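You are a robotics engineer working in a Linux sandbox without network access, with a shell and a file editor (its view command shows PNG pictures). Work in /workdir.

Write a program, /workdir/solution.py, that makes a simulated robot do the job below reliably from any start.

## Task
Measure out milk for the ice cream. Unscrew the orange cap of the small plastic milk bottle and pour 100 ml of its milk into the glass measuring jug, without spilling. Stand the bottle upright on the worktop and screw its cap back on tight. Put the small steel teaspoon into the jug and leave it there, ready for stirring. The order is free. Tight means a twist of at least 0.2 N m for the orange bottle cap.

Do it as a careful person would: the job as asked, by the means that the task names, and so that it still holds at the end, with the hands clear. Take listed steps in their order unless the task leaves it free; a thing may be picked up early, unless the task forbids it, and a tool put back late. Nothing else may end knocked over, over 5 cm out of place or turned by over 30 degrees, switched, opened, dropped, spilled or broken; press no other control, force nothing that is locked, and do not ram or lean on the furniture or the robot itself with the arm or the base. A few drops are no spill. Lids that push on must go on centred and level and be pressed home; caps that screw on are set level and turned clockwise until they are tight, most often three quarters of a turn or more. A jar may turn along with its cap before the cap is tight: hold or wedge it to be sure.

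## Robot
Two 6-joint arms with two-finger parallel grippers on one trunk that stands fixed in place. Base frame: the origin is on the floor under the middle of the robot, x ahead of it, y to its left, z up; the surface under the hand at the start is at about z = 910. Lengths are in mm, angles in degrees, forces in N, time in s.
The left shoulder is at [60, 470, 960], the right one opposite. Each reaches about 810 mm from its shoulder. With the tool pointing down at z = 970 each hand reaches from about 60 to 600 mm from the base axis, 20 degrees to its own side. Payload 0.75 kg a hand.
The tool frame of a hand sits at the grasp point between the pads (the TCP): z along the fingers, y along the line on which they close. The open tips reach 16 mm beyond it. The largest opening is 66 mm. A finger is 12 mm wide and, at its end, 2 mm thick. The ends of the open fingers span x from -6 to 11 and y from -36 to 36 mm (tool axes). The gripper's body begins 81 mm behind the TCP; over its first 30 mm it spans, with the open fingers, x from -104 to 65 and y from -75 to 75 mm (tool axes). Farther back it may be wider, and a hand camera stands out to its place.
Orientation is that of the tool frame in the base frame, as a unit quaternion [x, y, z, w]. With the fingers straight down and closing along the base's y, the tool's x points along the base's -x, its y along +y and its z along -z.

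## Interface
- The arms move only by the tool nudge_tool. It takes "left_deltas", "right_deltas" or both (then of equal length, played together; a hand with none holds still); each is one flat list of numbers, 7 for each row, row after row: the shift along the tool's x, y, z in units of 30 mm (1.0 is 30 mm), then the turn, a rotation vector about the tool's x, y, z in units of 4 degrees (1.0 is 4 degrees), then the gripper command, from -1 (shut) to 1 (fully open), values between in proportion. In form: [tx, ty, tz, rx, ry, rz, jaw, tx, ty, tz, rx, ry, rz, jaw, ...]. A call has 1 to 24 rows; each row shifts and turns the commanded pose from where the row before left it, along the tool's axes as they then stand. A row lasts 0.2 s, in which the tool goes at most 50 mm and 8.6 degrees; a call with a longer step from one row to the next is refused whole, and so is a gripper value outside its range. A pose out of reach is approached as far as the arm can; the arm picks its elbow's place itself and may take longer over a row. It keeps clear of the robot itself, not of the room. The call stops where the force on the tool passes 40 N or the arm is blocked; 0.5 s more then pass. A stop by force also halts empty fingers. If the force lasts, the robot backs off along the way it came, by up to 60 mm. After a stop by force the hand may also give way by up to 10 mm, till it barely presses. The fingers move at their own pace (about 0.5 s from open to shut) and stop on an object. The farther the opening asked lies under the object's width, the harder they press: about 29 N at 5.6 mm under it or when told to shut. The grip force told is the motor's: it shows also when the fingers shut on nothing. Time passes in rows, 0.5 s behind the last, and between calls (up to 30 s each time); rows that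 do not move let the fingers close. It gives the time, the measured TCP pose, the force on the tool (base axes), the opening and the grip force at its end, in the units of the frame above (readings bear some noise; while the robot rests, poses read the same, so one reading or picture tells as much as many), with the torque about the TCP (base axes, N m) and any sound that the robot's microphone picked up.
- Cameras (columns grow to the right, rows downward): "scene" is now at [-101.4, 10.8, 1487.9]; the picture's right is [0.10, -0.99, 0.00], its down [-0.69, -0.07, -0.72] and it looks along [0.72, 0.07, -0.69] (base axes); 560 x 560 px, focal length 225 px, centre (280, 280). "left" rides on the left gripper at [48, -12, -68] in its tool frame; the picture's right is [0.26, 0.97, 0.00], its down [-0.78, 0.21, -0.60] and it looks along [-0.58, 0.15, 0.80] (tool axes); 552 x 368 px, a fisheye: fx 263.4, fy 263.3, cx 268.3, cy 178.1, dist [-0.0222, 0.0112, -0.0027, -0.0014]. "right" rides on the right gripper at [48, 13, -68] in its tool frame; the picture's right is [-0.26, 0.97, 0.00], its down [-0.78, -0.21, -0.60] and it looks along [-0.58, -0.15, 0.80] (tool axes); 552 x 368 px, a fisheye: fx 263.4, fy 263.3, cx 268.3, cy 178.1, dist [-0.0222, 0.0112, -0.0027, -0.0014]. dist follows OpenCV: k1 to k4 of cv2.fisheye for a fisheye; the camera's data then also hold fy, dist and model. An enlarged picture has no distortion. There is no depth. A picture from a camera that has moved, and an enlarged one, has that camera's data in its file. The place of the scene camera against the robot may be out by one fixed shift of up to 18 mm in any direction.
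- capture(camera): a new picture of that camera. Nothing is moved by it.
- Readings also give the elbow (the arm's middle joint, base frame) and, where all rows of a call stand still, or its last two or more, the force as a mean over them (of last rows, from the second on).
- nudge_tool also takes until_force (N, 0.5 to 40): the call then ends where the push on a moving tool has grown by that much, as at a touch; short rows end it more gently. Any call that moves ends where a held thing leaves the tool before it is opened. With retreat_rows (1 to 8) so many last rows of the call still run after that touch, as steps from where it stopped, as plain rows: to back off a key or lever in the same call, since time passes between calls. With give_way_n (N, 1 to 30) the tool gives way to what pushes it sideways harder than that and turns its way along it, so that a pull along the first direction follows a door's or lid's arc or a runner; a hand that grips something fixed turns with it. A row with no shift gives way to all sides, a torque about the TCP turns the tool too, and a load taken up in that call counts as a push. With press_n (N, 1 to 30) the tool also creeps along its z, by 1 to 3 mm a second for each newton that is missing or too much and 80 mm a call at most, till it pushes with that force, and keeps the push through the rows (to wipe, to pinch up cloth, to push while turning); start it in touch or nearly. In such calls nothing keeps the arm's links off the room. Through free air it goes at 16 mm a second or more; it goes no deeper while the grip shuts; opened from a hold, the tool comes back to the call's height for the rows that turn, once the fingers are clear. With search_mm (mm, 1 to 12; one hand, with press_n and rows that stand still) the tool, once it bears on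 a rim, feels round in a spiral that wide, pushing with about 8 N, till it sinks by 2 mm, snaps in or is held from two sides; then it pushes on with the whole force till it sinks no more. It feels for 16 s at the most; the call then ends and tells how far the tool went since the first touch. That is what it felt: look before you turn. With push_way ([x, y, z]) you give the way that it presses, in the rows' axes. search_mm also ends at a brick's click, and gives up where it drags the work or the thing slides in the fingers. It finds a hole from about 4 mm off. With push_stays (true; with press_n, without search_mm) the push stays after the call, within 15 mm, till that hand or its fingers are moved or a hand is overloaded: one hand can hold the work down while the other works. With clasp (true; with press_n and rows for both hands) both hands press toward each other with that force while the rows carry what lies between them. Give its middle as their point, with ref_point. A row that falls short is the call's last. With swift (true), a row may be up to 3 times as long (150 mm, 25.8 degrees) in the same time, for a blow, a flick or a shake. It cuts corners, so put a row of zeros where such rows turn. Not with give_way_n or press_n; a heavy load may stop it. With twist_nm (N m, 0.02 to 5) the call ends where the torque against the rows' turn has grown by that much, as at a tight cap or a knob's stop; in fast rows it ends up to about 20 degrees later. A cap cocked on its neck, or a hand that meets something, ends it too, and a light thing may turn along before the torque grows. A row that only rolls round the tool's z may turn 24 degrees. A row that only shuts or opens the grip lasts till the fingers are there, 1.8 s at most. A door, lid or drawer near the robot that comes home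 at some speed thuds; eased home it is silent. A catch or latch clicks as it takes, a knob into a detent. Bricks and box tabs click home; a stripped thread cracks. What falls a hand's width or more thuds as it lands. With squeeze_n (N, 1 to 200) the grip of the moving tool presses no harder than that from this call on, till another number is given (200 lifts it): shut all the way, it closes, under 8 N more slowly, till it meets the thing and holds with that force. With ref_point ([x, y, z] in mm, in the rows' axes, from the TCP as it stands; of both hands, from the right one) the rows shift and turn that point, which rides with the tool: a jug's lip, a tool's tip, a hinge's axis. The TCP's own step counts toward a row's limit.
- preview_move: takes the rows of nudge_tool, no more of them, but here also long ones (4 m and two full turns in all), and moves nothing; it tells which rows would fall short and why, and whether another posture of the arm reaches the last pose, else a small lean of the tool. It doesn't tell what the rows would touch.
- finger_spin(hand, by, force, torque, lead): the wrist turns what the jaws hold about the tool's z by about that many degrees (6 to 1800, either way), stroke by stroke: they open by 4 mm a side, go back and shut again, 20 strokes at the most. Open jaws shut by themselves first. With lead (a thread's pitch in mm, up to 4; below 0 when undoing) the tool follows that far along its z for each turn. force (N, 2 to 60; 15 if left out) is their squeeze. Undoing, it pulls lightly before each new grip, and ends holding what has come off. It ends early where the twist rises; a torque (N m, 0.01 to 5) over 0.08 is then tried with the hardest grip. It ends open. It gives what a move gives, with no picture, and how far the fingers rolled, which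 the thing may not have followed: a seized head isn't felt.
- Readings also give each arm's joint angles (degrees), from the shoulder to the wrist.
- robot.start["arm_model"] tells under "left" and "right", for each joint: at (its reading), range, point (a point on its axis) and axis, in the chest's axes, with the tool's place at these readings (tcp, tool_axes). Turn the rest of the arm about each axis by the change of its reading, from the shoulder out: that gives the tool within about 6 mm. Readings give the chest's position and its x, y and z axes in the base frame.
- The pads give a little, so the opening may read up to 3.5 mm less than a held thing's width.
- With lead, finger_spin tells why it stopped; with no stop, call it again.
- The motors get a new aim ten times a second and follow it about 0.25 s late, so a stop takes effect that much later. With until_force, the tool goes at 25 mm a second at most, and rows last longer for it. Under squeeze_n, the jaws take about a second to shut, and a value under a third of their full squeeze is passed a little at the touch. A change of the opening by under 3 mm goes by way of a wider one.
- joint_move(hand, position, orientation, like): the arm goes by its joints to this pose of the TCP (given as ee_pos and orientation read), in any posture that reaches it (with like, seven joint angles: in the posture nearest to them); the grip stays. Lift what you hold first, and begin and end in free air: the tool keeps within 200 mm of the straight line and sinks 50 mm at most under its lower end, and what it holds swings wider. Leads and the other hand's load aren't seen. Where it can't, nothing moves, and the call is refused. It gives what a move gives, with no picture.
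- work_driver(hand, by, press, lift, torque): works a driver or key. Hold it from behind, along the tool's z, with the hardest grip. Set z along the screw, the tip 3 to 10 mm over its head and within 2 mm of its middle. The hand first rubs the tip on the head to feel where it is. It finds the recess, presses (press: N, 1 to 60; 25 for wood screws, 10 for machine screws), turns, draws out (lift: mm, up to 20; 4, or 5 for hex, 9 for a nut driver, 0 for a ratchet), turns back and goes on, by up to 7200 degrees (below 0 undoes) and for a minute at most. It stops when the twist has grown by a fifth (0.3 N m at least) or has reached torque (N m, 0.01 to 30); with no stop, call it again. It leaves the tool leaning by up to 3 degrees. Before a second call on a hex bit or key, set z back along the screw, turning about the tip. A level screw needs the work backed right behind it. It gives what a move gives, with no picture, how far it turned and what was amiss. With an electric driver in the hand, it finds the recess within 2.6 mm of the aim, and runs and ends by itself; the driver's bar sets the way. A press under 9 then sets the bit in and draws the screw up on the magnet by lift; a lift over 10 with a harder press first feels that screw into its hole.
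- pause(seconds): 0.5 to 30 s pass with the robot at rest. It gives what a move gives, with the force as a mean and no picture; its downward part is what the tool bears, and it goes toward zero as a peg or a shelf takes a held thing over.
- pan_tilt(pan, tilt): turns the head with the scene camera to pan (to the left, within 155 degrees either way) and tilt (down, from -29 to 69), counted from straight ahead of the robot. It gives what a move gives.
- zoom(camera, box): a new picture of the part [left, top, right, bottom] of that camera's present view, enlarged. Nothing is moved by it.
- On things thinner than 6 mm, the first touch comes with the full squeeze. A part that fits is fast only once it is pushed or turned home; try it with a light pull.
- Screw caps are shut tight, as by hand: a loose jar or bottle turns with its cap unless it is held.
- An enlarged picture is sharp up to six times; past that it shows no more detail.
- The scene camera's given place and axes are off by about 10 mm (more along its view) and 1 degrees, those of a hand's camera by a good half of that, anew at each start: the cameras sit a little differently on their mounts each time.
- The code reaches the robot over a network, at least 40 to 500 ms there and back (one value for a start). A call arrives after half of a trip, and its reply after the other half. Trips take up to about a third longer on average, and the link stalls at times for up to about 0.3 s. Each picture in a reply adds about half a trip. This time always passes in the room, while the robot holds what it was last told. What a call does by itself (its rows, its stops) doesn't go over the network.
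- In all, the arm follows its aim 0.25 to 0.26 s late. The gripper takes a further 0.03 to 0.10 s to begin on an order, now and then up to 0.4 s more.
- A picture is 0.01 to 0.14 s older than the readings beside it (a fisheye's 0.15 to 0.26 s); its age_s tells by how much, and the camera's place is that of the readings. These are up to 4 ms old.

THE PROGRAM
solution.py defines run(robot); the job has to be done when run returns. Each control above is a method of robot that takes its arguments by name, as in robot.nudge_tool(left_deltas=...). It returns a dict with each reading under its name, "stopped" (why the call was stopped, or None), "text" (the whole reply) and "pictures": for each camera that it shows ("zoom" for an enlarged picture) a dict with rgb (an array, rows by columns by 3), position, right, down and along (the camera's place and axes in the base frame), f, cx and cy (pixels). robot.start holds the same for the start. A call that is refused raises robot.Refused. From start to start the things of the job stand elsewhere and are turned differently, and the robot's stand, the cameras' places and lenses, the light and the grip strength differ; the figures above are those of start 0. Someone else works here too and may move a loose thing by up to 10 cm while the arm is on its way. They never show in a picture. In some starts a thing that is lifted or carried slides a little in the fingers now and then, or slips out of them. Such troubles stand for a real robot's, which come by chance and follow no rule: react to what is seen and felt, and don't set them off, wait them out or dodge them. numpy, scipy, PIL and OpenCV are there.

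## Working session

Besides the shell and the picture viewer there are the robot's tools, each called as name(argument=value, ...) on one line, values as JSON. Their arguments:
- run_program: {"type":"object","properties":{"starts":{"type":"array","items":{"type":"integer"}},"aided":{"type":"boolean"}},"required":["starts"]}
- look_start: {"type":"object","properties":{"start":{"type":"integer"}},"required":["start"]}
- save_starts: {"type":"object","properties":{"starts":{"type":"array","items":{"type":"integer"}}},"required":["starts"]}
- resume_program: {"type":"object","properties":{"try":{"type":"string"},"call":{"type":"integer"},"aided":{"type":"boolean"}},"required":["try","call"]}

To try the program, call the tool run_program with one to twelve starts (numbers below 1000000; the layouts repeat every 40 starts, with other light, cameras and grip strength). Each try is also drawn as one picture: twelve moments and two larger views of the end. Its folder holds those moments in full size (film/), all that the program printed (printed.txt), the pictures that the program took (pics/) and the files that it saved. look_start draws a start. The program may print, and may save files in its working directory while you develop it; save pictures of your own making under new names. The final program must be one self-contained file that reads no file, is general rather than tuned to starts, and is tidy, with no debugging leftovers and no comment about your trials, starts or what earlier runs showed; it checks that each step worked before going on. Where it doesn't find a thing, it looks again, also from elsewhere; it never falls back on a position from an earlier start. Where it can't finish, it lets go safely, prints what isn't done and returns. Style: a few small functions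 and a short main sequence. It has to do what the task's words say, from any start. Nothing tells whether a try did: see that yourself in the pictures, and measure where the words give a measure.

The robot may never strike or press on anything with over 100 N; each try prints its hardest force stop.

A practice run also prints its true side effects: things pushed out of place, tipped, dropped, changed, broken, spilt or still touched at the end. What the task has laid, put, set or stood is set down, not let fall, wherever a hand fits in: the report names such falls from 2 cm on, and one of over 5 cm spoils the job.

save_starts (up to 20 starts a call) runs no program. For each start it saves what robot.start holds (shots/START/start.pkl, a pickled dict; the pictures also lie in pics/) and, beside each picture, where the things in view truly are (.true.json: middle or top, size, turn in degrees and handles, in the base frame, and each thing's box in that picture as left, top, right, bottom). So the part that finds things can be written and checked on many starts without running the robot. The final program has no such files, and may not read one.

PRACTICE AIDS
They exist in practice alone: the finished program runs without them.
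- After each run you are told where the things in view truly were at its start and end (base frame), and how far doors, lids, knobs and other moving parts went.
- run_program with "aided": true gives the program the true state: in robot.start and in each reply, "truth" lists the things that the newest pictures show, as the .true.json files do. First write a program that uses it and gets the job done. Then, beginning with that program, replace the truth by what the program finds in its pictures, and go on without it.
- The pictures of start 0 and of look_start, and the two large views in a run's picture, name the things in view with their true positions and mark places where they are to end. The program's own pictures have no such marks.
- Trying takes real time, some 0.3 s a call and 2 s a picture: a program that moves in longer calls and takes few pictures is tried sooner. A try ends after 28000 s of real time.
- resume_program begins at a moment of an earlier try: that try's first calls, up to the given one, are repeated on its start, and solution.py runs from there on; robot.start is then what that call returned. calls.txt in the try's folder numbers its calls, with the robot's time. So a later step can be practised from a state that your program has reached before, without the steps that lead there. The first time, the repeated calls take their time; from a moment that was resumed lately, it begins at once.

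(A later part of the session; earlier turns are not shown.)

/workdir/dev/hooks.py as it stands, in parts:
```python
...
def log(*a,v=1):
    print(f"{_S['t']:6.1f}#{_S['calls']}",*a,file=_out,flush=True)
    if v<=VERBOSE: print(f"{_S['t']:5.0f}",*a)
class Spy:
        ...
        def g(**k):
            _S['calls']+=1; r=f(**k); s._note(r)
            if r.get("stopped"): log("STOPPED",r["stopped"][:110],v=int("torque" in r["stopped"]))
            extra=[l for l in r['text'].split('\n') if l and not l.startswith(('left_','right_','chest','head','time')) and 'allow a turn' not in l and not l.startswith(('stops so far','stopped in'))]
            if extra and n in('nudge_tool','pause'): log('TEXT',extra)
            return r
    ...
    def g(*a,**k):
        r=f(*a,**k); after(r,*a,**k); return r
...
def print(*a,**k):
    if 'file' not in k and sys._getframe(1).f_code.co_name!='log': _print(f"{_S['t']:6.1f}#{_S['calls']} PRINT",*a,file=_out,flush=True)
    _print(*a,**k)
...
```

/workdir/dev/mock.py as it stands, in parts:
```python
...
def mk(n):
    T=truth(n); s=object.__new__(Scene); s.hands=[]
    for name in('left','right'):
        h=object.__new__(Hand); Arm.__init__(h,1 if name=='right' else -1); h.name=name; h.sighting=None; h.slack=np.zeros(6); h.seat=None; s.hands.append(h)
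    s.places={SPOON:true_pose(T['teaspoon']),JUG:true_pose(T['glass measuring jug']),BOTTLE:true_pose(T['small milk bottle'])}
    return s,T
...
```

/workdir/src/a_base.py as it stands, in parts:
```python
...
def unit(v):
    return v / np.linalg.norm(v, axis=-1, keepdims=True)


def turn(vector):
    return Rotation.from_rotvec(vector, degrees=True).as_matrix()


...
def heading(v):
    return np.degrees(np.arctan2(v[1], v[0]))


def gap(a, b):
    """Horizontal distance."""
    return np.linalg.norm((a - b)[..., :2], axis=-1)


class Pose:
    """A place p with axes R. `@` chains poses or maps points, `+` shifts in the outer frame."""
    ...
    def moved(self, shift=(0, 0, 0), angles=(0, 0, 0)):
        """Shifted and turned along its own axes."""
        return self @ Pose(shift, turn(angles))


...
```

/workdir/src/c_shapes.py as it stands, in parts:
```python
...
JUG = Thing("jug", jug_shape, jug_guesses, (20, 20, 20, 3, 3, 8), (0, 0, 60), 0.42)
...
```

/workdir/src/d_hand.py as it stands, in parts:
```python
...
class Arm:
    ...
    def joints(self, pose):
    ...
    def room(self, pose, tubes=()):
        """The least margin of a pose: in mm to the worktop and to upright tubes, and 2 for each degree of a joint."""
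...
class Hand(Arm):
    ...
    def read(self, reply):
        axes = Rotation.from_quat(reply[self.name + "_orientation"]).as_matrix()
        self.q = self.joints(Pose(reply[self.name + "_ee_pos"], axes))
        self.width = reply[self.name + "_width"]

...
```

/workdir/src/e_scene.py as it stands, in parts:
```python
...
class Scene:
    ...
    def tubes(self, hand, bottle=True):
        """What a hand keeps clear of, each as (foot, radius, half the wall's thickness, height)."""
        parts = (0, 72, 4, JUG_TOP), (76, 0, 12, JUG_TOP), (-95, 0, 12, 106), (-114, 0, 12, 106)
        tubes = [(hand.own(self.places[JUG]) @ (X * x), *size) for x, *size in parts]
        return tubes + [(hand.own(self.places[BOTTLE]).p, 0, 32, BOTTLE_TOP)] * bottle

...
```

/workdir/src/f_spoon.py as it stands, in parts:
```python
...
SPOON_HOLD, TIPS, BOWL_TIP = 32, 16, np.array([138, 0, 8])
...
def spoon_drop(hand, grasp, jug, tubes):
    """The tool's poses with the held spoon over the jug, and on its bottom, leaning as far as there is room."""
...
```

```bash
cd /workdir; python3 - <<'E'
import glob,re,numpy as np
for what in ('jug','bottle'):
  n=0
  for f in sorted(glob.glob('runs/0[4-6]*/log.txt')):
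    P=[(l.split()[0],np.array(m[2].split(),float)) for l in open(f) for m in [re.search(r'find %s ([\d.]+) \[(.*?)\]'%what,l)] if m and float(m[1])>.62]
    if what=='bottle': break
    if len(P)<3: continue
    n+=1
    d=np.linalg.norm(P[-1][1][:2]-P[1][1][:2])
    if d>8: print(f,what,P[1][1],P[-1][1],round(d))
  print(what,n)
E
cat > dev/sp3.py <<'E'
exec(open('/workdir/dev/mock.py').read().split("if __name__")[0])
s,T=mk(30); h=s.hands[1]; J0=s.places[JUG]; u=unit((J0.p-h.shoulder)*[1,1,0])
for p in (0,-16):
  for d in (690,705,715,725,735,750,765,780):
    J=s.places[JUG]=J0+u*(d-gap(J0.p,h.shoulder)); g=Pose(X*32,turn(Y*(180+p))).moved(-Z*TIPS)
    r,(o,i)=spoon_drop(h,g,J,s.tubes(h)); sp=i@g.inv
    print(p,d,round(r),'slope',round(np.degrees(np.arcsin(-sp.R[2,0]))),'swing',round(heading(i.R[:,2])-heading(u)),'| over',round(h.room(o)),round(h.room(o,s.tubes(h))),h.joints(o),'| in',round(h.room(i)),round(h.room(i,s.tubes(h))),h.joints(i))
E
python3 dev/sp3.py
```

```text
runs/050_start121/log.txt jug [600.3 -80.2 909.9] [587.2 -78.2 909.8] 13
runs/050_start124/log.txt jug [576.9 205.1 910. ] [567.3 211.5 909.8] 12
runs/051_start161/log.txt jug [583.6 -53.9 910.1] [569.  -58.7 909.7] 15
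jug 105
bottle 0
0 690 11 slope 58 swing 22 | over 24 24 [ 29.  32.  52.  51.  38. 125.] | in 26 11 [ 31.  42.  53.  41.  38. 129.]
0 705 11 slope 58 swing 14 | over 21 21 [ 32.  33.  50.  38.  31. 140.] | in 20 11 [ 34.  44.  50.  29.  33. 145.]
0 715 8 slope 58 swing -14 | over 10 10 [  43.   36.   45.  -36.   33. -143.] | in 8 8 [  42.   47.   44.  -27.   35. -148.]
0 725 5 slope 64 swing -22 | over 11 11 [  46.   38.   45.  -59.   36. -119.] | in 11 5 [  45.   47.   46.  -48.   36. -124.]
0 735 5 slope 64 swing 14 | over 14 14 [ 32.  37.  47.  48.  26. 131.] | in 12 5 [ 33.  47.  46.  36.  29. 139.]
0 750 -3 slope 70 swing -22 | over 6 6 [  47.   42.   43.  -71.   33. -109.] | in 5 -3 [  45.   51.   43.  -58.   33. -116.]
0 765 -3 slope 70 swing -14 | over 5 5 [  43.   42.   42.  -60.   23. -120.] | in 0 -3 [  42.   52.   40.  -45.   26. -132.]
0 780 -11 slope 76 swing -14 | over 10 10 [ 44.  43.  45. -84.  20. -96.] | in 7 -11 [  43.   52.   43.  -65.   21. -112.]
-16 690 9 slope 64 swing -14 | over 11 11 [  43.   32.   45.  -25.   45. -153.] | in 9 9 [  41.   43.   44.  -18.   47. -155.]
-16 705 7 slope 70 swing -22 | over 12 12 [  47.   33.   46.  -43.   44. -133.] | in 12 7 [  44.   43.   46.  -33.   45. -137.]
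-16 715 7 slope 70 swing -14 | over 15 15 [  44.   32.   48.  -32.   37. -146.] | in 12 7 [  42.   43.   46.  -23.   40. -151.]
-16 725 0 slope 76 swing -22 | over 19 19 [  47.   34.   49.  -54.   39. -123.] | in 18 0 [  45.   43.   49.  -43.   39. -129.]
-16 735 0 slope 76 swing -22 | over 8 8 [  47.   37.   44.  -52.   40. -126.] | in 5 0 [  45.   47.   43.  -40.   41. -132.]
-16 750 0 slope 76 swing -14 | over 7 7 [  44.   37.   44.  -39.   32. -140.] | in 0 0 [  42.   48.   40.  -28.   36. -147.]
-16 765 -4 slope 82 swing -22 | over 0 0 [  48.   41.   40.  -61.   37. -119.] | in -4 -4 [  46.   51.   38.  -48.   38. -126.]
-16 780 -8 slope 82 swing -14 | over 1 1 [  44.   41.   40.  -49.   27. -131.] | in -8 -8 [  43.   52.   36.  -35.   32. -141.]
```

```bash
cd /workdir; awk '/q \[/{exit} 1' runs/067_start146/log.txt | grep -E "^ *[0-9.]+#[0-9]+ r |find (bottle|jug)|track" | tail -32 | cut -c1-170 | sed 's/  */ /g'; ls runs/067_start146/film; cat runs/067_start146/calls.txt | tail -5
```

```text
 69.9#50 find bottle 0.69 [ 409.4 -208.5 905.2] r[ 0.5 0.6 -0.1] bottle:[414.0, -201.0, 1000.0],-76.0,0
 69.9#55 find jug 0.73 [596. -67.5 910. ] r[ 0. 0. 11.5] ng jug:[580.0, -64.0, 968.0],11.0,0
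 84.4#56 r p=[ 443.9 -180.9 1160.1] dp=[-0.2 0.7 0.1] dR=[-0.3 -0.3 0.2] q=[37 6 68 0 76 0] F=[-12.0, -9.9, -9.6] M=[-0.27, 0.35, 0.02] w=66.0
 84.4#57 find jug 0.63 [ 625.1 -104.3 890. ] r[-9.9 -1.8 8.7] ng jug:[580.0, -64.0, 968.0],11.0,0
 84.4#57 r slack [-0. -0.7 -0.7 7.5 -2.2 4. ] [604.4 -40.3]
 84.4#58 find jug 0.73 [595.9 -67.5 910.1] r[ 0. 0. 11.5] ng jug:[580.0, -64.0, 968.0],11.0,0
 88.5#59 r p=[ 315.1 -47.8 1149.2] dp=[ 0.5 1.1 -0.1] dR=[-0.3 -0.2 0. ] q=[ 64 27 36 -20 108 37] F=[-10.2, -22.7, -16.4] M=[0.24, -0.1, 0.15] w=66.0
 90.6#60 r p=[ 342.3 12.3 1014.8] dp=[-2.3 1.2 -1.2] dR=[-0.2 0.3 0.1] q=[ 64 36 48 -19 88 41] F=[1.1, 2.9, 6.4] M=[-0.31, 0.24, -0.11] w=66.0
 93.8#62 r p=[359.5 17.8 969.5] dp=[ 3.5 -2.4 -4.2] dR=[-0.3 0.3 -0.3] q=[ 65 34 62 -27 72 48] F=[10.5, 23.7, 1.6] M=[-0.33, 0.28, -0.13] w=66.0
 93.8#63 track 0.64 [354.1 23.8 919.8] r[ 0.2 -1.1 17.1] d [-3.4 3.2 -1.9] aspoon:[430.0, 21.0, 917.0],19.0,3
 96.0#64 r p=[378.5 31.1 940.5] dp=[ 0. -0.3 1.9] dR=[ 0. -0.2 0.1] q=[ 63 40 58 -26 70 47] F=[-10.4, -20.6, -1.4] M=[-0.36, 0.1, -0.25] w=26.0
 96.9#65 r p=[378. 30.3 934.7] dp=[-0.5 -1.1 1.1] dR=[0.1 0.2 0.1] q=[ 63 40 59 -26 69 47] F=[2.4, 10.3, 11.0] M=[-0.22, 0.4, -0.1] w=25.7
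 97.7#66 r p=[378. 30.1 934.7] dp=[-0.5 -1.2 6.1] dR=[ 0.6 -0.1 0.1] q=[ 63 39 60 -26 68 47] F=[4.8, 13.9, 16.0] M=[-0.1, 0.6, -0.06] w=25.6
 98.5#67 r p=[377.8 30.2 934.7] dp=[-0.6 -1.1 11.1] dR=[ 0.7 -0.4 0.1] q=[ 63 39 60 -26 68 48] F=[3.0, 11.0, 18.3] M=[-0.22, 0.63, -0.11] w=25.5
 99.3#68 r touch True [-0.8 -1.2 10.1]
 100.1#69 r p=[377.7 30.1 934.7] dp=[-0.2 -0.1 -0.1] dR=[0.1 0. 0. ] q=[ 63 39 60 -26 67 48] F=[8.3, 17.8, 11.4] M=[-0.18, 0.38, -0.11] w=25.5
 101.5#70 r grip -1 7.8
 102.9#71 r p=[375.8 28.5 974.5] dp=[-1.8 -1.2 -0.2] dR=[ 0. -0. 0.2] q=[ 63 37 55 -25 73 45] F=[-0.7, -1.2, -8.3] M=[0.3, -0.24, 0.18] w=7.8
 105.9#72 r p=[ 337.8 -44.1 1164.4] dp=[-1.6 2. -1.8] dR=[-0. -0. 0.] q=[ 64 25 38 -25 101 37] F=[11.7, 23.1, 13.5] M=[0.36, -0.14, 0.2] w=7.8
 111.7#73 r p=[ 583.1 -62.7 1174.5] dp=[-1.5 3.4 -5.5] dR=[-0.5 0.9 0.3] q=[ 33 34 38 14 56 153] F=[-11.3, -6.3, -3.7] M=[-0.4, 0.27, 0.07] w=7.8
 112.5#74 r p=[ 584.1 -63.2 1158.3] dp=[-0.4 2.9 -2.3] dR=[ 0.1 0. -0.1] q=[ 33 32 46 16 49 150] F=[25.2, 17.3, 9.7] M=[-0.34, 0.24, 0.07] w=7.8
 112.5#75 find jug 0.69 [596.1 -67.4 909.9] r[ 0. 0. 11.5] ng jug:[580.0, -64.0, 968.0],11.0,0
 115.1#76 r p=[ 584.5 -57.8 1088.7] dp=[-0.4 -0.2 4.1] dR=[ 0.1 -0.3 0.2] q=[ 34 40 38 8 62 155] F=[-7.9, -5.8, -0.9] M=[0.38, -0.3, -0.05] w=7.8
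 117.1#78 r p=[ 585.6 -32.5 1061.6] dp=[ 0. -1.3 9.9] dR=[ 0.4 -0.8 0.2] q=[ 37 43 37 6 58 157] F=[-6.0, -5.7, 1.5] M=[-0.23, 0.42, 0.06] w=7.8
 118.3#79 r p=[ 585.1 -31.3 1044.1] dp=[-2. -1.3 10.2] dR=[ 0.3 -0.3 -0.1] q=[ 37 43 41 7 55 156] F=[21.7, 15.2, 6.5] M=[-0.35, 0.31, 0.0] w=7.8
 119.7#80 r grip 0 32.6
 121.4#81 r p=[ 581.4 -33.4 1060.6] dp=[ 0.7 1.4 -5.6] dR=[-0.4 0.2 0.2] q=[ 37 43 37 6 59 157] F=[27.5, 20.2, 7.1] M=[-0.2, 0.42, 0.09] w=32.6
 123.2#82 r p=[ 566.1 -56.7 1169. ] dp=[ 0.5 1.1 -4.8] dR=[-0.3 0.4 -0. ] q=[ 35 29 48 13 50 153] F=[21.6, 17.1, 10.6] M=[-0.35, 0.24, 0.05] w=32.6
 128.6#83 r p=[ 300. -468.8 1155.7] dp=[-0. 1.2 -4.3] dR=[0.7 0.1 0.5] q=[ 0 -19 92 -7 110 -5] F=[10.7, 1.4, 7.5] M=[0.06, -0.45, 0.06] w=65.4
 128.6#84 find jug 0.72 [596. -67.5 910. ] r[-0. 0. 11.5] ng jug:[580.0, -64.0, 968.0],11.0,0
 133.5#85 r p=[ 377.4 -198.7 1163.2] dp=[-2.6 1.3 3.2] dR=[ 0.2 -0.1 0.3] q=[ 41 19 46 -7 119 146] F=[-15.8, -15.0, -17.4] M=[0.29, -0.34, 0.11] w=65.4
 134.7#86 r p=[ 379.3 -196.3 1115. ] dp=[-0.7 3.7 5. ] dR=[ 0.6 -0.6 -0.1] q=[ 41 14 62 -7 106 147] F=[14.4, 11.4, 14.6] M=[-0.11, 0.17, 0.01] w=65.5
00_0s.png
01_5s.png
02_16s.png
03_39s.png
04_53s.png
05_64s.png
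06_76s.png
07_91s.png
08_102s.png
09_129s.png
10_144s.png
11_159s.png
92 148.2 s nudge_tool
93 149.4 s nudge_tool
94 152.5 s nudge_tool
95 153.7 s nudge_tool
96 158.8 s nudge_tool
```

View /workdir/runs/067_start186/film.png

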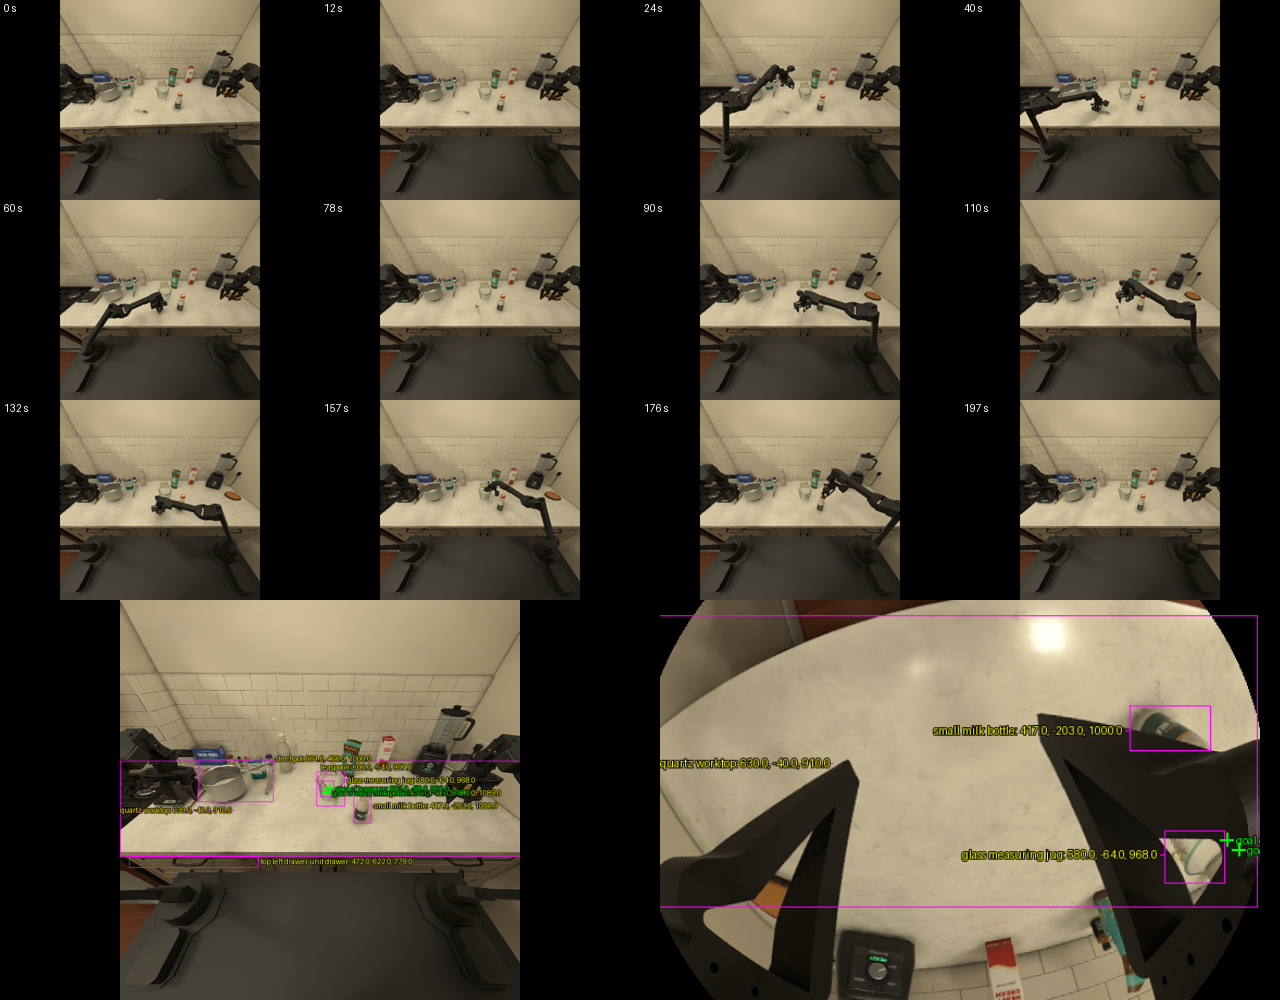

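```bash
cd /workdir; ls; ls dev src; cat dev/b.sh; wc -l src/*; cat src/f_spoon.py
```

```text
__pycache__
dev
pics
runs
shots
solution.py
src
start0
tab.py
dev:
b.sh
base.py
bot.py
cal.py
cal2.py
capbias.py
capstat.py
capt.py
common.py
core.py
dry.py
dry_extra.py
ds.py
final_v1.py
fing.py
fing2.py
hand.py
hooks.py
lastjug.py
lib.py
mcrop.py
milk.py
mk.sh
mm.py
mnt.py
mock.py
mont.py
mset.py
pool.py
reach.py
rows.py
s011.pkl
show.sh
sp1.py
sp2.py
sp3.py
sub.py
t1.py
t10.py
t11.py
t12.py
t2.py
t3.py
t4.py
t5.py
t6.py
t7.py
t8.py
t9.py
u1.py
u2.py
u3.py
u4.py
u5.py
v1.py
v2.py
v3.py
v4.py
v5.py
v6.py
vis.py
w1.py
w2.py
x1.py
x2.py
x3.py
x4.py

src:
a_base.py
b_view.py
c_shapes.py
d_hand.py
e_scene.py
f_spoon.py
g_bottle.py
h_cap.py
i_pour.py
z_run.py
#!/bin/bash
# b.sh [verbose] [test.py] [state.pkl]   (no args: final build)
cd /workdir
cat src/*.py > solution.py
if [ -n "$1" ]; then echo "VERBOSE=$1" >> solution.py; cat dev/hooks.py >> solution.py; fi
if [ -n "$3" ]; then echo "import base64; STATE=pickle.loads(base64.b64decode('$(base64 -w0 $3)'))" >> solution.py; fi
if [ -n "$2" ]; then cat $2 >> solution.py; fi
python3 -m py_compile solution.py
   95 src/a_base.py
  111 src/b_view.py
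  230 src/c_shapes.py
  274 src/d_hand.py
   89 src/e_scene.py
  150 src/f_spoon.py
  136 src/g_bottle.py
  144 src/h_cap.py
   91 src/i_pour.py
   36 src/z_run.py
 1356 total
# ---------------------------------------------------------------- the teaspoon

SPOON_HOLD, TIPS, BOWL_TIP = 32, 16, np.array([138, 0, 8])


def spoon_grasp(hand, spoon, tubes):
    """The most upright grasp of the handle, as the tool's pose in the spoon's frame."""
    options = [(abs(pitch + 3) + 3 * abs(roll) + 2 * abs(yaw),
                Pose(X * (SPOON_HOLD + abs(roll) / 2), turn(Z * yaw) @ turn(X * roll) @ turn(Y * (180 + pitch))))
               for pitch, roll, yaw in product(range(-24, 25, 8), range(-24, 25, 8), (0, 7, -7))]
    return best_of([(cost, tips.moved(-Z * TIPS)) for cost, tips in options],
                   lambda grasp: (hand.room((spoon @ grasp).moved(-Z * back), tubes) for back in (0, 45)))


def spoon_drop(hand, grasp, jug, tubes):
    """The tool's poses with the held spoon over the jug, and on its bottom, leaning as far as there is room."""
    bowl = grasp.inv @ BOWL_TIP
    lean = np.degrees(np.arctan2(bowl[2] - TIPS, -bowl[0]))

    def holding(azimuth, slope, offset, height):
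        axes = pointing(azimuth, 90 - slope + lean) @ turn(Z * 180)
        return Pose(jug.p + turn(Z * azimuth) @ [offset, 0, height] - axes @ bowl, axes)

    ahead = heading(jug.p - hand.shoulder)
    options = [(slope + abs(abs(swing) - 20) / 10,
                (holding(ahead + swing, slope + 14, -35, JUG_TOP + 22), holding(ahead + swing, slope, -40, 8)))
               for swing, slope in product((-65, -50, -35, -22, -14, 14, 22, 35, 50, 65), (54, 60, 66, 72, 78))]
    return best_of(options, lambda poses: (hand.room(pose, tubes) for pose in poses), 8)


def spoon_plan(scene):
    """The hand to take the spoon, and where it has to lay it for the other one if it cannot reach the jug."""
    spoon, jug, tubes, grasps, merits = scene.places[SPOON], scene.places[JUG], scene.tubes, {}, {}
    for hand in scene.hands:
        room, grasp = grasps[hand] = spoon_grasp(hand, hand.own(spoon), tubes(hand))
        room = min(room, spoon_drop(hand, grasp, hand.own(jug), tubes(hand))[0])
        if room > 3:
            merits[hand] = min(room, 8) + 30 * abs(grasp.R[2, 2])
    if merits:
        return max(merits, key=merits.get), None
    taker, other = sorted(scene.hands, key=lambda hand: gap(hand.shoulder, jug.p))
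    giver = other if grasps[other][0] > -5 else taker
    upright = Pose([SPOON_HOLD, 0, TIPS], turn(Y * 180))

    def rooms(place):
        yield giver.room(giver.own(place) @ grasps[giver][1], tubes(giver))
        yield from (taker.room(taker.own(place) @ upright + Z * height, tubes(taker)) for height in (0, 45))

    options = [(abs(x - 380) + abs(y) / 2 + abs(yaw - 20) / 3, standing([x, y], yaw).moved(-X * SPOON_HOLD))
               for x, y, yaw in product((380, 420), (0, 60, -60), range(-100, 101, 20))]
    return giver, best_of(options, rooms)[1]


def hover(scene, hand, spoon, back):
    """Take a hand to so many mm before its grasp of the spoon. Gives the grasp."""
    room, grasp = spoon_grasp(hand, spoon, scene.tubes(hand))
    if room < -5:
        raise Failed("there is no room to grip the teaspoon")
    over = (spoon @ grasp).moved([back / 5, 0, -back])
    (hand.travel if steps(hand.goal, over, 90, 30) > 1 else hand.go)(over)
    return grasp


def approach_spoon(scene, hand):
    """Find the spoon from above, and check from close by that it still lies there. Gives its pose and the grasp.

    Steel may hardly show, so less will do where it lies as expected, or is found twice at the same place.
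    """
    spoon = hand.own(scene.places[SPOON])
    for again in range(4):
        hover(scene, hand, spoon, 100)
        expected, (quality, spoon) = spoon, find(hand.look(), SPOON, spoon, 170)
        if quality < 0.4 or quality < SPOON.enough and gap(spoon.p, expected.p) > 25:
            break
        grasp = hover(scene, hand, spoon, 45)
        close, share = track(hand.look(), SPOON, spoon)
        if share > 0.38:
            return close, grasp
        if again and gap(spoon.p, expected.p) < 10:
            return spoon, grasp
    raise Failed("the hand did not see the teaspoon")


def pick_spoon(scene, hand):
    """Grip the handle with the fingertips and lift it."""
    spoon, grasp = approach_spoon(scene, hand)
    pose, hand.jaw = standing(spoon.p, heading(spoon.R[:, 0])) @ grasp, -0.2
    hand.touch_down(pose, 14, 22)
    hand.move(hand.goal - Z * 16 * abs(pose.R[2, 1]), free=False)
    hand.grip(-1)
    if hand.move(hand.pose + Z * 40, step=10) or not EMPTY < hand.width < 14:
        lay_down(hand, pose)
        raise Failed("the teaspoon was not in the fingers")
    hand.seat, hand.rest = grasp.inv, pose


def lay_down(hand, pose):
    hand.touch_down(pose, 14, 22)
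    hand.grip(-0.2)
    hand.move(pose.moved(-Z * 45))
    hand.jaw = 1


def stand_spoon(scene, hand):
    """Stand the held spoon in the jug and let it lean there."""
    for _ in range(4):
        planned = scene.places[JUG]
        jug = hand.own(planned)
        over, inside = spoon_drop(hand, hand.seat.inv, jug, scene.tubes(hand))[1]
        hand.travel(over, 270)
        if gap(scene.look_for(JUG, again=False).p, planned.p) < 10:
            break
    hand.go(inside + Z * 60, step=14)
    seen, share = fit(hand.look(), jug_shape, jug, (8, 8, 8, 0.2, 0.2, 3))
    if share > 0.25:
        over, inside = over + (seen.p - jug.p), inside + (seen.p - jug.p)
    hand.go(inside + Z * 20, step=12)
    hand.go(inside + Z * 2, step=6)
    hand.grip(0)
    hand.move(inside + Z * 35, step=7)
    hand.move(over.moved(-Z * 15))
    hand.park()


def jug_floor(scene):
    """How dark the jug's bottom looks, cell by cell."""
    view, jug = scene.head.study_jug(scene.places[JUG])
    cells = np.array([[x, y, 14] for x, y in product(range(-50, 51, 2), repeat=2) if np.hypot(x, y) < 50])
    return view.sample("dark", view.project(jug @ cells))


def put_spoon_in_jug(scene):
    for _ in range(3):
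        scene.let_go()
        scene.look_for(JUG), scene.look_for(BOTTLE), scene.look_for(SPOON)
        empty, (hand, relay) = jug_floor(scene), spoon_plan(scene)
        scene.sight(hand)
        pick_spoon(scene, hand)
        if not relay:
            stand_spoon(scene, hand)
            if np.mean(np.abs(jug_floor(scene) - empty) > 0.3) < 0.015:
                raise Failed("the teaspoon does not show in the jug")
            del scene.places[SPOON]
            return
        pose = hand.own(relay) @ hand.seat.inv
        hand.travel(pose + Z * 30)
        lay_down(hand, pose)
    raise Failed("no hand can take the teaspoon to the jug")
```

```bash
cd /workdir; cat src/a_base.py src/b_view.py src/c_shapes.py
```

```text
"""Put the teaspoon into the jug, pour in 100 ml of milk and close the bottle again.

Lengths are in mm and angles in degrees. Things are found by fitting their outlines to the pictures.
"""
import time
from collections import namedtuple
from contextlib import suppress
from functools import partial
from itertools import chain, product

import cv2
import numpy as np
from scipy import ndimage
from scipy.spatial.transform import Rotation

X, Y, Z = np.eye(3)
WORKTOP = 910


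class Failed(Exception):
    """A step that could not be done."""


class Dropped(Exception):
    """A hand has lost what it held, so that it has to be picked up anew."""


MISHAPS = Failed, Dropped


# ---------------------------------------------------------------- geometry

def unit(v):
    return v / np.linalg.norm(v, axis=-1, keepdims=True)


def turn(vector):
    return Rotation.from_rotvec(vector, degrees=True).as_matrix()


def rotvec(matrix):
    return Rotation.from_matrix(matrix).as_rotvec(degrees=True)


def heading(v):
    return np.degrees(np.arctan2(v[1], v[0]))


def gap(a, b):
    """Horizontal distance."""
    return np.linalg.norm((a - b)[..., :2], axis=-1)


class Pose:
    """A place p with axes R. `@` chains poses or maps points, `+` shifts in the outer frame."""

    def __init__(self, p=(0, 0, 0), R=np.eye(3)):
        self.p, self.R = np.array(p, float), R

    def __matmul__(self, other):
        if isinstance(other, Pose):
            return Pose(self @ other.p, self.R @ other.R)
        return np.asarray(other) @ self.R.T + self.p

    def __add__(self, shift):
        return Pose(self.p + shift, self.R)

    def __sub__(self, shift):
        return Pose(self.p - shift, self.R)

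    @property
    def inv(self):
        return Pose(-self.p @ self.R, self.R.T)

    def moved(self, shift=(0, 0, 0), angles=(0, 0, 0)):
        """Shifted and turned along its own axes."""
        return self @ Pose(shift, turn(angles))


def between(start, end, count):
    """Evenly spaced poses on the straight way from one pose to another, the last included."""
    shift, angles = end.p - start.p, rotvec(start.R.T @ end.R)
    return [Pose(start.p + shift * t, start.R @ turn(angles * t)) for t in np.arange(1, count + 1) / count]


def steps(start, end, step, angle):
    """How many steps of so many mm and degrees lie between two poses."""
    way = start.inv @ end
    return int(max(np.linalg.norm(way.p) / step, np.linalg.norm(rotvec(way.R)) / angle)) + 1


def standing(place, yaw=0):
    return Pose([place[0], place[1], WORKTOP], turn(Z * yaw))


# ---------------------------------------------------------------- pictures

Edge = namedtuple("Edge", "channel least points inward")


class View:
    """A picture with its camera, split into channels that do not depend on the light."""

    def __init__(self, picture, camera=None):
        axes = np.column_stack([picture["right"], picture["down"], picture["along"]])
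        self.camera = camera or Pose(picture["position"], Rotation.from_matrix(axes).as_matrix())
        self.rgb, self.f = picture["rgb"], picture["f"]
        self.centre = np.array([picture["cx"], picture["cy"]])
        self.lens = [*picture["dist"][::-1], 1] if picture.get("model") == "fisheye" else None
        r, g, b = np.moveaxis(np.log(cv2.GaussianBlur(self.rgb.astype(np.float32), (0, 0), 0.7) + 8), 2, 0)
        dark, orange, green = (c - np.median(c[r >= np.median(r)]) for c in (-(r + g + b) / 3, r - b, g - r))
        self.channels = {"dark": dark, "bright": -dark, "orange": orange, "green": green, "cap": np.tanh(orange),
                         "white": -dark / 3 - orange, "label": 0.7 * np.tanh((dark / 2 + green) / 0.7)}

    def project(self, points):
        d = self.camera.inv @ points
        if self.lens is None:
            return self.centre + self.f * d[..., :2] / np.maximum(d[..., 2:], 1)
        angle = np.arctan2(np.linalg.norm(d[..., :2], axis=-1, keepdims=True), d[..., 2:])
        return self.centre + self.f * unit(d[..., :2] + 1e-9) * angle * np.polyval(self.lens, angle ** 2)

    def rays(self, pixels):
        a = (pixels - self.centre) / self.f + 1e-9
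        radius = np.linalg.norm(a, axis=-1, keepdims=True)
        angle = np.arctan(radius) if self.lens is None else radius / np.polyval(self.lens, radius ** 2)
        return np.concatenate([unit(a) * np.sin(angle), np.cos(angle)], -1) @ self.camera.R.T

    def sample(self, channel, pixels):
        return ndimage.map_coordinates(self.channels[channel], [pixels[..., 1] - 0.5, pixels[..., 0] - 0.5],
                                       order=1, cval=np.nan)


def across(view, pose, edge, offsets):
    """An edge's pixels, their inward normals, and the channel's values at offsets along those."""
    pixels = view.project(pose @ edge.points)
    normals = unit(np.gradient(pixels, axis=0) + 1e-9)[:, ::-1] * [1, -1]
    normals *= np.sign(np.sum(normals * (view.project(pose @ (edge.points + edge.inward)) - pixels), 1))[:, None]
    return pixels, normals, view.sample(edge.channel, pixels[:, None] + offsets[:, None] * normals[:, None])


def contrast(view, pose, edges, offset=1.5):
    """How clearly the edges show just there, from -1 to 1."""
    rises = [np.diff(across(view, pose, edge, np.array([-offset, offset]))[2]) / (3 * edge.least) for edge in edges]
    return np.tanh(np.nan_to_num(np.concatenate(rises))).mean()


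def sweep(view, shape, poses, offset=1.5):
    """Of some poses the one at which a shape shows most clearly."""
    return max(poses, key=lambda pose: contrast(view, pose, shape(pose.inv @ view.camera.p), offset))


def trace(view, pose, edge, reach):
    """The strongest step near each point of an edge: its pixel, the normal, and whether it is clear."""
    offsets = np.arange(-reach - 2, reach + 2.1, 0.5)
    pixels, normals, values = across(view, pose, edge, offsets)
    rises = np.nan_to_num(ndimage.correlate1d(values, np.array([-1, -1, -1, 0, 1, 1, 1]) / 3, axis=1))
    best = np.argmax((rises * (1 - 0.4 * (offsets / reach) ** 2))[:, 4:-4], 1) + 4
    a, b, c = (rises[np.arange(len(best)), best + k] for k in (-1, 0, 1))
    offset = offsets[best] + np.clip((c - a) / np.maximum(2 * b - a - c, 1e-6), -2, 2) / 4
    return pixels + offset[:, None] * normals, normals, b > edge.least


def fit(view, shape, guess, spread, reaches=(20, 12, 6, 3, 2, 2), pivot=0):
    """Move a shape from `guess` onto the picture's edges, by about `spread` along and about its axes at height `pivot`.

    Gives its pose and the share of its outline that was seen there.
    """
    def place(u):
        return guess.moved(Z * pivot).moved(*np.reshape(u * spread, (2, 3))).moved(-Z * pivot)

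    def miss(u):
        return np.sum((view.project(place(u) @ points) - found) * normals, 1)[clear]

    u = np.zeros(6)
    for reach in reaches:
        edges = shape(place(u).inv @ view.camera.p)
        points = np.concatenate([edge.points for edge in edges])
        found, normals, clear = map(np.concatenate, zip(*(trace(view, place(u), edge, reach) for edge in edges)))
        error = miss(u)
        slope = np.array([miss(u + d) - error for d in np.eye(6) / 100]).T * 100
        step = np.zeros(6)
        for _ in range(8):
            weighted = slope.T / (max(reach / 4, 0.5) ** 2 + (error + slope @ step) ** 2)
            step = -np.linalg.solve(weighted @ slope + np.eye(6), weighted @ error + u)
        u = u + step
    shown = np.isfinite(view.sample("dark", view.project(place(u) @ points))).sum()
    return place(u), np.sum(np.abs(miss(u)) < 1.2) / max(shown, 0.8 * len(points))


def best_fit(fits):
    return max(fits, key=lambda pair: pair[1])


def shifted(pose, within, step):
    """A pose at each place of a level grid around it."""
    line = np.arange(-within, within + step / 2, step)
    return [pose + [x, y, 0] for x, y in product(line, line)]


def zoom(robot, camera, view, place, half):
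    """An enlarged picture round a place in a camera's present view, `half` pixels to each side."""
    column, row = np.clip(view.project(place), half, np.array(view.rgb.shape[1::-1]) - half).astype(int).tolist()
    box = [column - half, row - half, column + half, row + half]
    return View(robot.zoom(camera=camera, box=box)["pictures"]["zoom"], view.camera)


# ---------------------------------------------------------------- outlines, in each thing's own frame

WAIST, NECK, CAP_MIDDLE, BOTTLE_TOP, JUG_TOP = 140, 164, 175, 184, 116
FINGER_EDGES = (((14.4, 49.7, -18), (8.2, 37.1, 12), 14, -X),
                ((6, 33, 16.3), (0, 33, 16.3), 6, -Z),
                ((-3.5, 33.4, 12), (-18.6, 37.5, -30), 16, X))
SPOON_PROFILE = np.array([[0, 2.5, 3], [3, 4.4, 3], [18, 4.7, 3], [55, 3.3, 8], [85, 2, 13.5], [93, 2.5, 12],
                          [97, 8, 11.5], [104, 12.6, 11], [115, 14.5, 10.5], [126, 12.8, 10], [135, 8.5, 9.5],
                          [140, 3.5, 9]])


def arc(eye, r, z, angles):
    """Points round the z axis; angle 0 faces the eye."""
    a = np.radians(angles + heading(eye))
    return np.column_stack(np.broadcast_arrays(r * np.cos(a), r * np.sin(a), z))


def towards_axis(points):
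    return -unit(points * [1, 1, 0])


def band(eye, channel, least, r, low, high):
    """The two sides, the near lower edge and the near upper edge of a band round the z axis."""
    graze = np.degrees(np.arccos(min(r / np.hypot(*eye[:2]), 1)))
    sides = [arc(eye, r, np.linspace(low + 3, high - 3, int(high - low) // 4), a) for a in (graze, -graze)]
    front = np.linspace(13 - graze, graze - 13, 15)
    return [Edge(channel, least, side, towards_axis(side)) for side in sides] + [
        Edge(channel, least, arc(eye, r, low, front), Z), Edge(channel, least, arc(eye, r, high, front), -Z)]


def cap_shape(eye):
    edges = band(eye, "cap", 0.2, 20.4, 166, BOTTLE_TOP)
    if eye[2] > BOTTLE_TOP:
        back = arc(eye, 19.9, BOTTLE_TOP, np.linspace(95, 265, 15))
        edges[3] = Edge("cap", 0.2, back, towards_axis(back))
    return edges


def bottle_shape(eye):
    ring = Edge("orange", 0.12, arc(eye, 31.2, 86, np.linspace(-60, 60, 15)), -Z)
    return band(eye, "label", 0.12, 31.2, 19.5, 81.7) + [ring] + cap_shape(eye)


def held_bottle_shape(eye):
    """The sides of the label, as far as the fingers leave them free, and the orange ring above it."""
    sides = band(eye, "dark", 0.1, 31.2, 19, 60)[:2]
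    return sides + [Edge("orange", 0.12, arc(eye, 31.2, z, np.linspace(-60, 60, 25)), inward)
                    for z, inward in ((81.7, Z), (86, -Z))]


def held_cap_shape(eye):
    near, far = arc(eye, 20.4, 166, np.arange(-50, 51, 4)), arc(eye, 19.9, BOTTLE_TOP, np.arange(122, 239, 4))
    return [Edge("cap", 0.12, near, Z), Edge("cap", 0.12, far, towards_axis(far))]


def neck_shape(eye, span=180):
    """The white flange under the thread."""
    outer, inner = (arc(eye, r, NECK, np.linspace(-span, span, 50)) for r in (20.7, 17.7))
    return [Edge("white", 0.02, outer, towards_axis(outer)), Edge("white", 0.02, inner, -towards_axis(inner))]


def half_neck_shape(eye):
    return neck_shape(eye, 72)


def jug_rim(eye, r, z, angles):
    """Like `arc`, with the spout at +x."""
    from_spout = (angles + heading(eye) + 180) % 360 - 180
    return arc(eye, r + 11.7 * np.exp(-(from_spout / 14) ** 2), z, angles)


def jug_bore(z):
    return 52.5 + 0.157 * z


def jug_shape(eye):
    inner = jug_rim(eye, 71.6, 114.9, np.arange(-180, 180, 6))
    far, near = jug_rim(eye, 75.7, 115.3, np.arange(102, 259, 6)), jug_rim(eye, 75.5, 110.3, np.arange(-78, 79, 6))
    return [Edge("green", 0.04, inner, -towards_axis(inner)), Edge("green", 0.04, far, towards_axis(far)),
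            Edge("green", 0.04, near, towards_axis(near)),
            Edge("green", 0.02, arc(eye, 54.7, 2, np.linspace(-55, 55, 25)), Z),
            Edge("green", 0.015, arc(eye, 58.3, 7.4, np.linspace(115, 245, 25)), -Z)]


def spoon_side(sign):
    """The spoon's origin lies under the end of its handle, and +x points to the bowl."""
    x = np.r_[0:92:4, 93:141:2.6]
    return np.column_stack([x, sign * np.interp(x, *SPOON_PROFILE.T[:2]), np.interp(x, *SPOON_PROFILE.T[::2])])


def spoon_shape(eye):
    ends = [np.linspace([x, -2, z], [x, 2, z], 5) for x, _, z in SPOON_PROFILE[[0, -1]]]
    return [Edge("dark", 0.06, spoon_side(sign), -sign * Y) for sign in (1, -1)] + [
        Edge("dark", 0.06, ends[0], X), Edge("dark", 0.06, ends[1], -X)]


def finger_shape(eye):
    return [Edge("dark", 0.3, np.linspace(a, b, count) * [1, sign, 1], inward)
            for a, b, count, inward in FINGER_EDGES for sign in (1, -1)]


# ---------------------------------------------------------------- finding things

def top_view(view, channel, height, near, within, step=2):
    """A channel redrawn as if seen from straight above, and the place that each of its cells shows."""
    line = np.arange(-within, within + 1, step)
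    places = np.stack(np.broadcast_arrays(near[0] + line, near[1] + line[:, None], WORKTOP + height), -1)
    return np.nan_to_num(view.sample(channel, view.project(places)), nan=2).astype(np.float32), places


def matches(image, places, parts, around, yaws, least):
    """Scores and standing poses, best first, at which a top view is high along each part and low around them."""
    middle = around.mean(0) * [1, 1, 0]

    def mean(points, yaw):
        columns, rows = np.int32(np.round((points - middle) @ turn(Z * yaw).T / 2) + 55).T[:2]
        kernel = np.zeros((111, 111), np.float32)
        kernel[rows, columns] = 1
        return cv2.filter2D(image, -1, kernel / kernel.sum(), borderType=cv2.BORDER_REPLICATE)

    scores = np.array([np.min([mean(part, yaw) for part in parts], 0) - 1.5 * mean(around, yaw) for yaw in yaws])
    best = scores.max(0)
    peaks = np.argwhere((best == ndimage.maximum_filter(best, 25)) & (best > least))
    return [(best[i, j], standing(places[i, j], yaws[scores[:, i, j].argmax()]).moved(-middle))
            for i, j in sorted(peaks, key=lambda at: -best[tuple(at)])[:3]]


def spoon_guesses(view, near, within):
    dark, places = top_view(view, "dark", 8, near, within)
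    worktop = cv2.morphologyEx(cv2.medianBlur(dark, 5), cv2.MORPH_OPEN, np.ones((21, 21)))
    spots = np.clip(np.abs(dark - worktop) * 3 - 0.3, 0, 1)
    spots[worktop > 0.9] = 0.5
    bowl = arc(X, 9, 0, np.arange(0, 360, 15)) * [1.6, 1, 0] + X * 116
    around = np.concatenate([spoon_side(sign) * [1.2, 1, 1] + [-14, 14 * sign, 0] for sign in (1, -1)])
    parts = np.linspace(8 * X, 50 * X), np.linspace(50 * X, 92 * X), bowl
    return matches(cv2.GaussianBlur(spots, (0, 0), 0.8), places, parts, around, range(0, 360, 6), 0.4)


def jug_guesses(view, near, within):
    green, places = top_view(view, "green", JUG_TOP - 3, near, within)
    lines = np.clip(cv2.morphologyEx(green, cv2.MORPH_TOPHAT, np.ones((9, 9))) * 5, 0, 1)
    inside, rim, outside = (arc(X, r, 0, np.arange(0, 360, 3)) for r in (63, 73.6, 84))
    for score, guess in matches(cv2.GaussianBlur(lines, (0, 0), 1), places, [rim], np.r_[inside, outside], [0], 0.15):
        pose = fit(view, jug_shape, guess, (20, 20, 20, 1, 1, 0.01), (20, 12, 6, 3))[0]
        yield score, sweep(view, jug_shape, [pose.moved(angles=Z * yaw) for yaw in range(0, 360, 4)])


def bottle_guesses(view, near, within):
    """Orange blobs, each as far off as a cap of that apparent width would be."""
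    orange, green = view.channels["orange"], view.channels["green"]
    blobs, count = ndimage.label(ndimage.binary_closing((orange > 0.75) & (green < -0.38) & (orange + green > 0.15)))
    sizes = np.bincount(blobs.ravel())[1:]
    for index in np.argsort(-sizes)[:min(8, np.sum(sizes > 25))]:
        rays = view.rays(np.argwhere(blobs == index + 1)[:, ::-1] + 0.5)
        middle = unit(rays.max(0) + rays.min(0))
        cap = view.camera.p + middle * 41 / (np.ptp(rays @ unit(np.cross(middle, Z))) + 0.5 / view.f)
        if gap(cap, near) < within:
            for lean in (0 * X, 4 * X, -4 * X, 4 * Y, -4 * Y):
                yield 0.7, Pose(cap, turn(lean)).moved(-Z * CAP_MIDDLE)


Thing = namedtuple("Thing", "name shape guesses spread middle enough")
SPOON = Thing("teaspoon", spoon_shape, spoon_guesses, (10, 8, 4, 0.3, 0.3, 6), (70, 0, 7), 0.55)
JUG = Thing("jug", jug_shape, jug_guesses, (20, 20, 20, 3, 3, 8), (0, 0, 60), 0.42)
BOTTLE = Thing("bottle", bottle_shape, bottle_guesses, (20, 20, 20, 4, 4, 1), (0, 0, 90), 0.57)


def track(view, thing, guess):
    """A thing's pose close to a guess, and the share of its outline that was seen."""
    return best_fit(fit(view, thing.shape, guess, thing.spread, reaches)
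                    for reaches in ((20, 12, 6, 3, 2, 2), (8, 5, 3, 2)))


def find(view, thing, near, within):
    """How well a thing shows within that distance of the pose where it is expected (0 to 1), and its pose."""
    best, unmoved = (0, None), [] if thing is SPOON else [(2 * thing.enough - 0.44, near)]
    for score, guess in chain(unmoved, thing.guesses(view, near @ thing.middle, within)):
        pose, share = track(view, thing, guess)
        if (score + share) / 2 > best[0] and abs(pose.p[2] - WORKTOP) < 60 and pose.R[2, 2] > 0.97:
            best = (score + share) / 2, pose
        if best[0] > 0.75:
            break
    return best


class Head:
    """The scene camera. Its tilt and height are corrected by the jug, which stands upright on the worktop."""

    def __init__(self, robot):
        self.robot = robot
        robot.pan_tilt(pan=0, tilt=42)
        self.wide = View(robot.capture(camera="scene")["pictures"]["scene"])
        jug, camera = self.locate(JUG), self.wide.camera
        if jug:
            level = turn(np.degrees(np.cross(jug.R[:, 2], Z)))
            self.wide.camera = Pose([*camera.p[:2], WORKTOP - (level @ (jug.p - camera.p))[2]], level @ camera.R)

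    def zoom(self, place, half=47):
        return zoom(self.robot, "scene", self.wide, place, half)

    def inspect(self, thing, near):
        return find(self.zoom(near @ thing.middle), thing, near, 120)

    def study_jug(self, near):
        """An enlarged picture of the jug, and the jug's pose in it."""
        view = self.zoom(near @ JUG.middle)
        quality, jug = find(view, JUG, near, 120)
        if quality < JUG.enough:
            raise Failed("the jug was not seen")
        return view, jug

    def locate(self, thing, near=None):
        """A thing's pose, or None. It is looked for at `near` first, then all over the worktop."""
        quality, pose = self.inspect(thing, near) if near else (0, None)
        if quality < thing.enough:
            guesses = [guess for tile in np.array([[500, 210, 950], [500, -210, 950]])
                       for guess in thing.guesses(self.zoom(tile, int(self.wide.f * 0.45)), tile, 290)]
            tried = []
            for _, guess in sorted(guesses, key=lambda pair: -pair[0]):
                if quality < 0.7 and len(tried) < 4 and all(gap(guess.p, place) > 30 for place in tried):
                    tried.append(guess.p)
                    quality, pose = max((quality, pose), self.inspect(thing, guess), key=lambda pair: pair[0])
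        return pose if quality >= thing.enough else None

    def grounded(self, pose):
        """A pose with its distance taken from where the line of sight meets the worktop."""
        ray = pose.p - self.wide.camera.p
        return standing(pose.p + ray * (WORKTOP - pose.p[2]) / ray[2], heading(pose.R[:, 0]))
```

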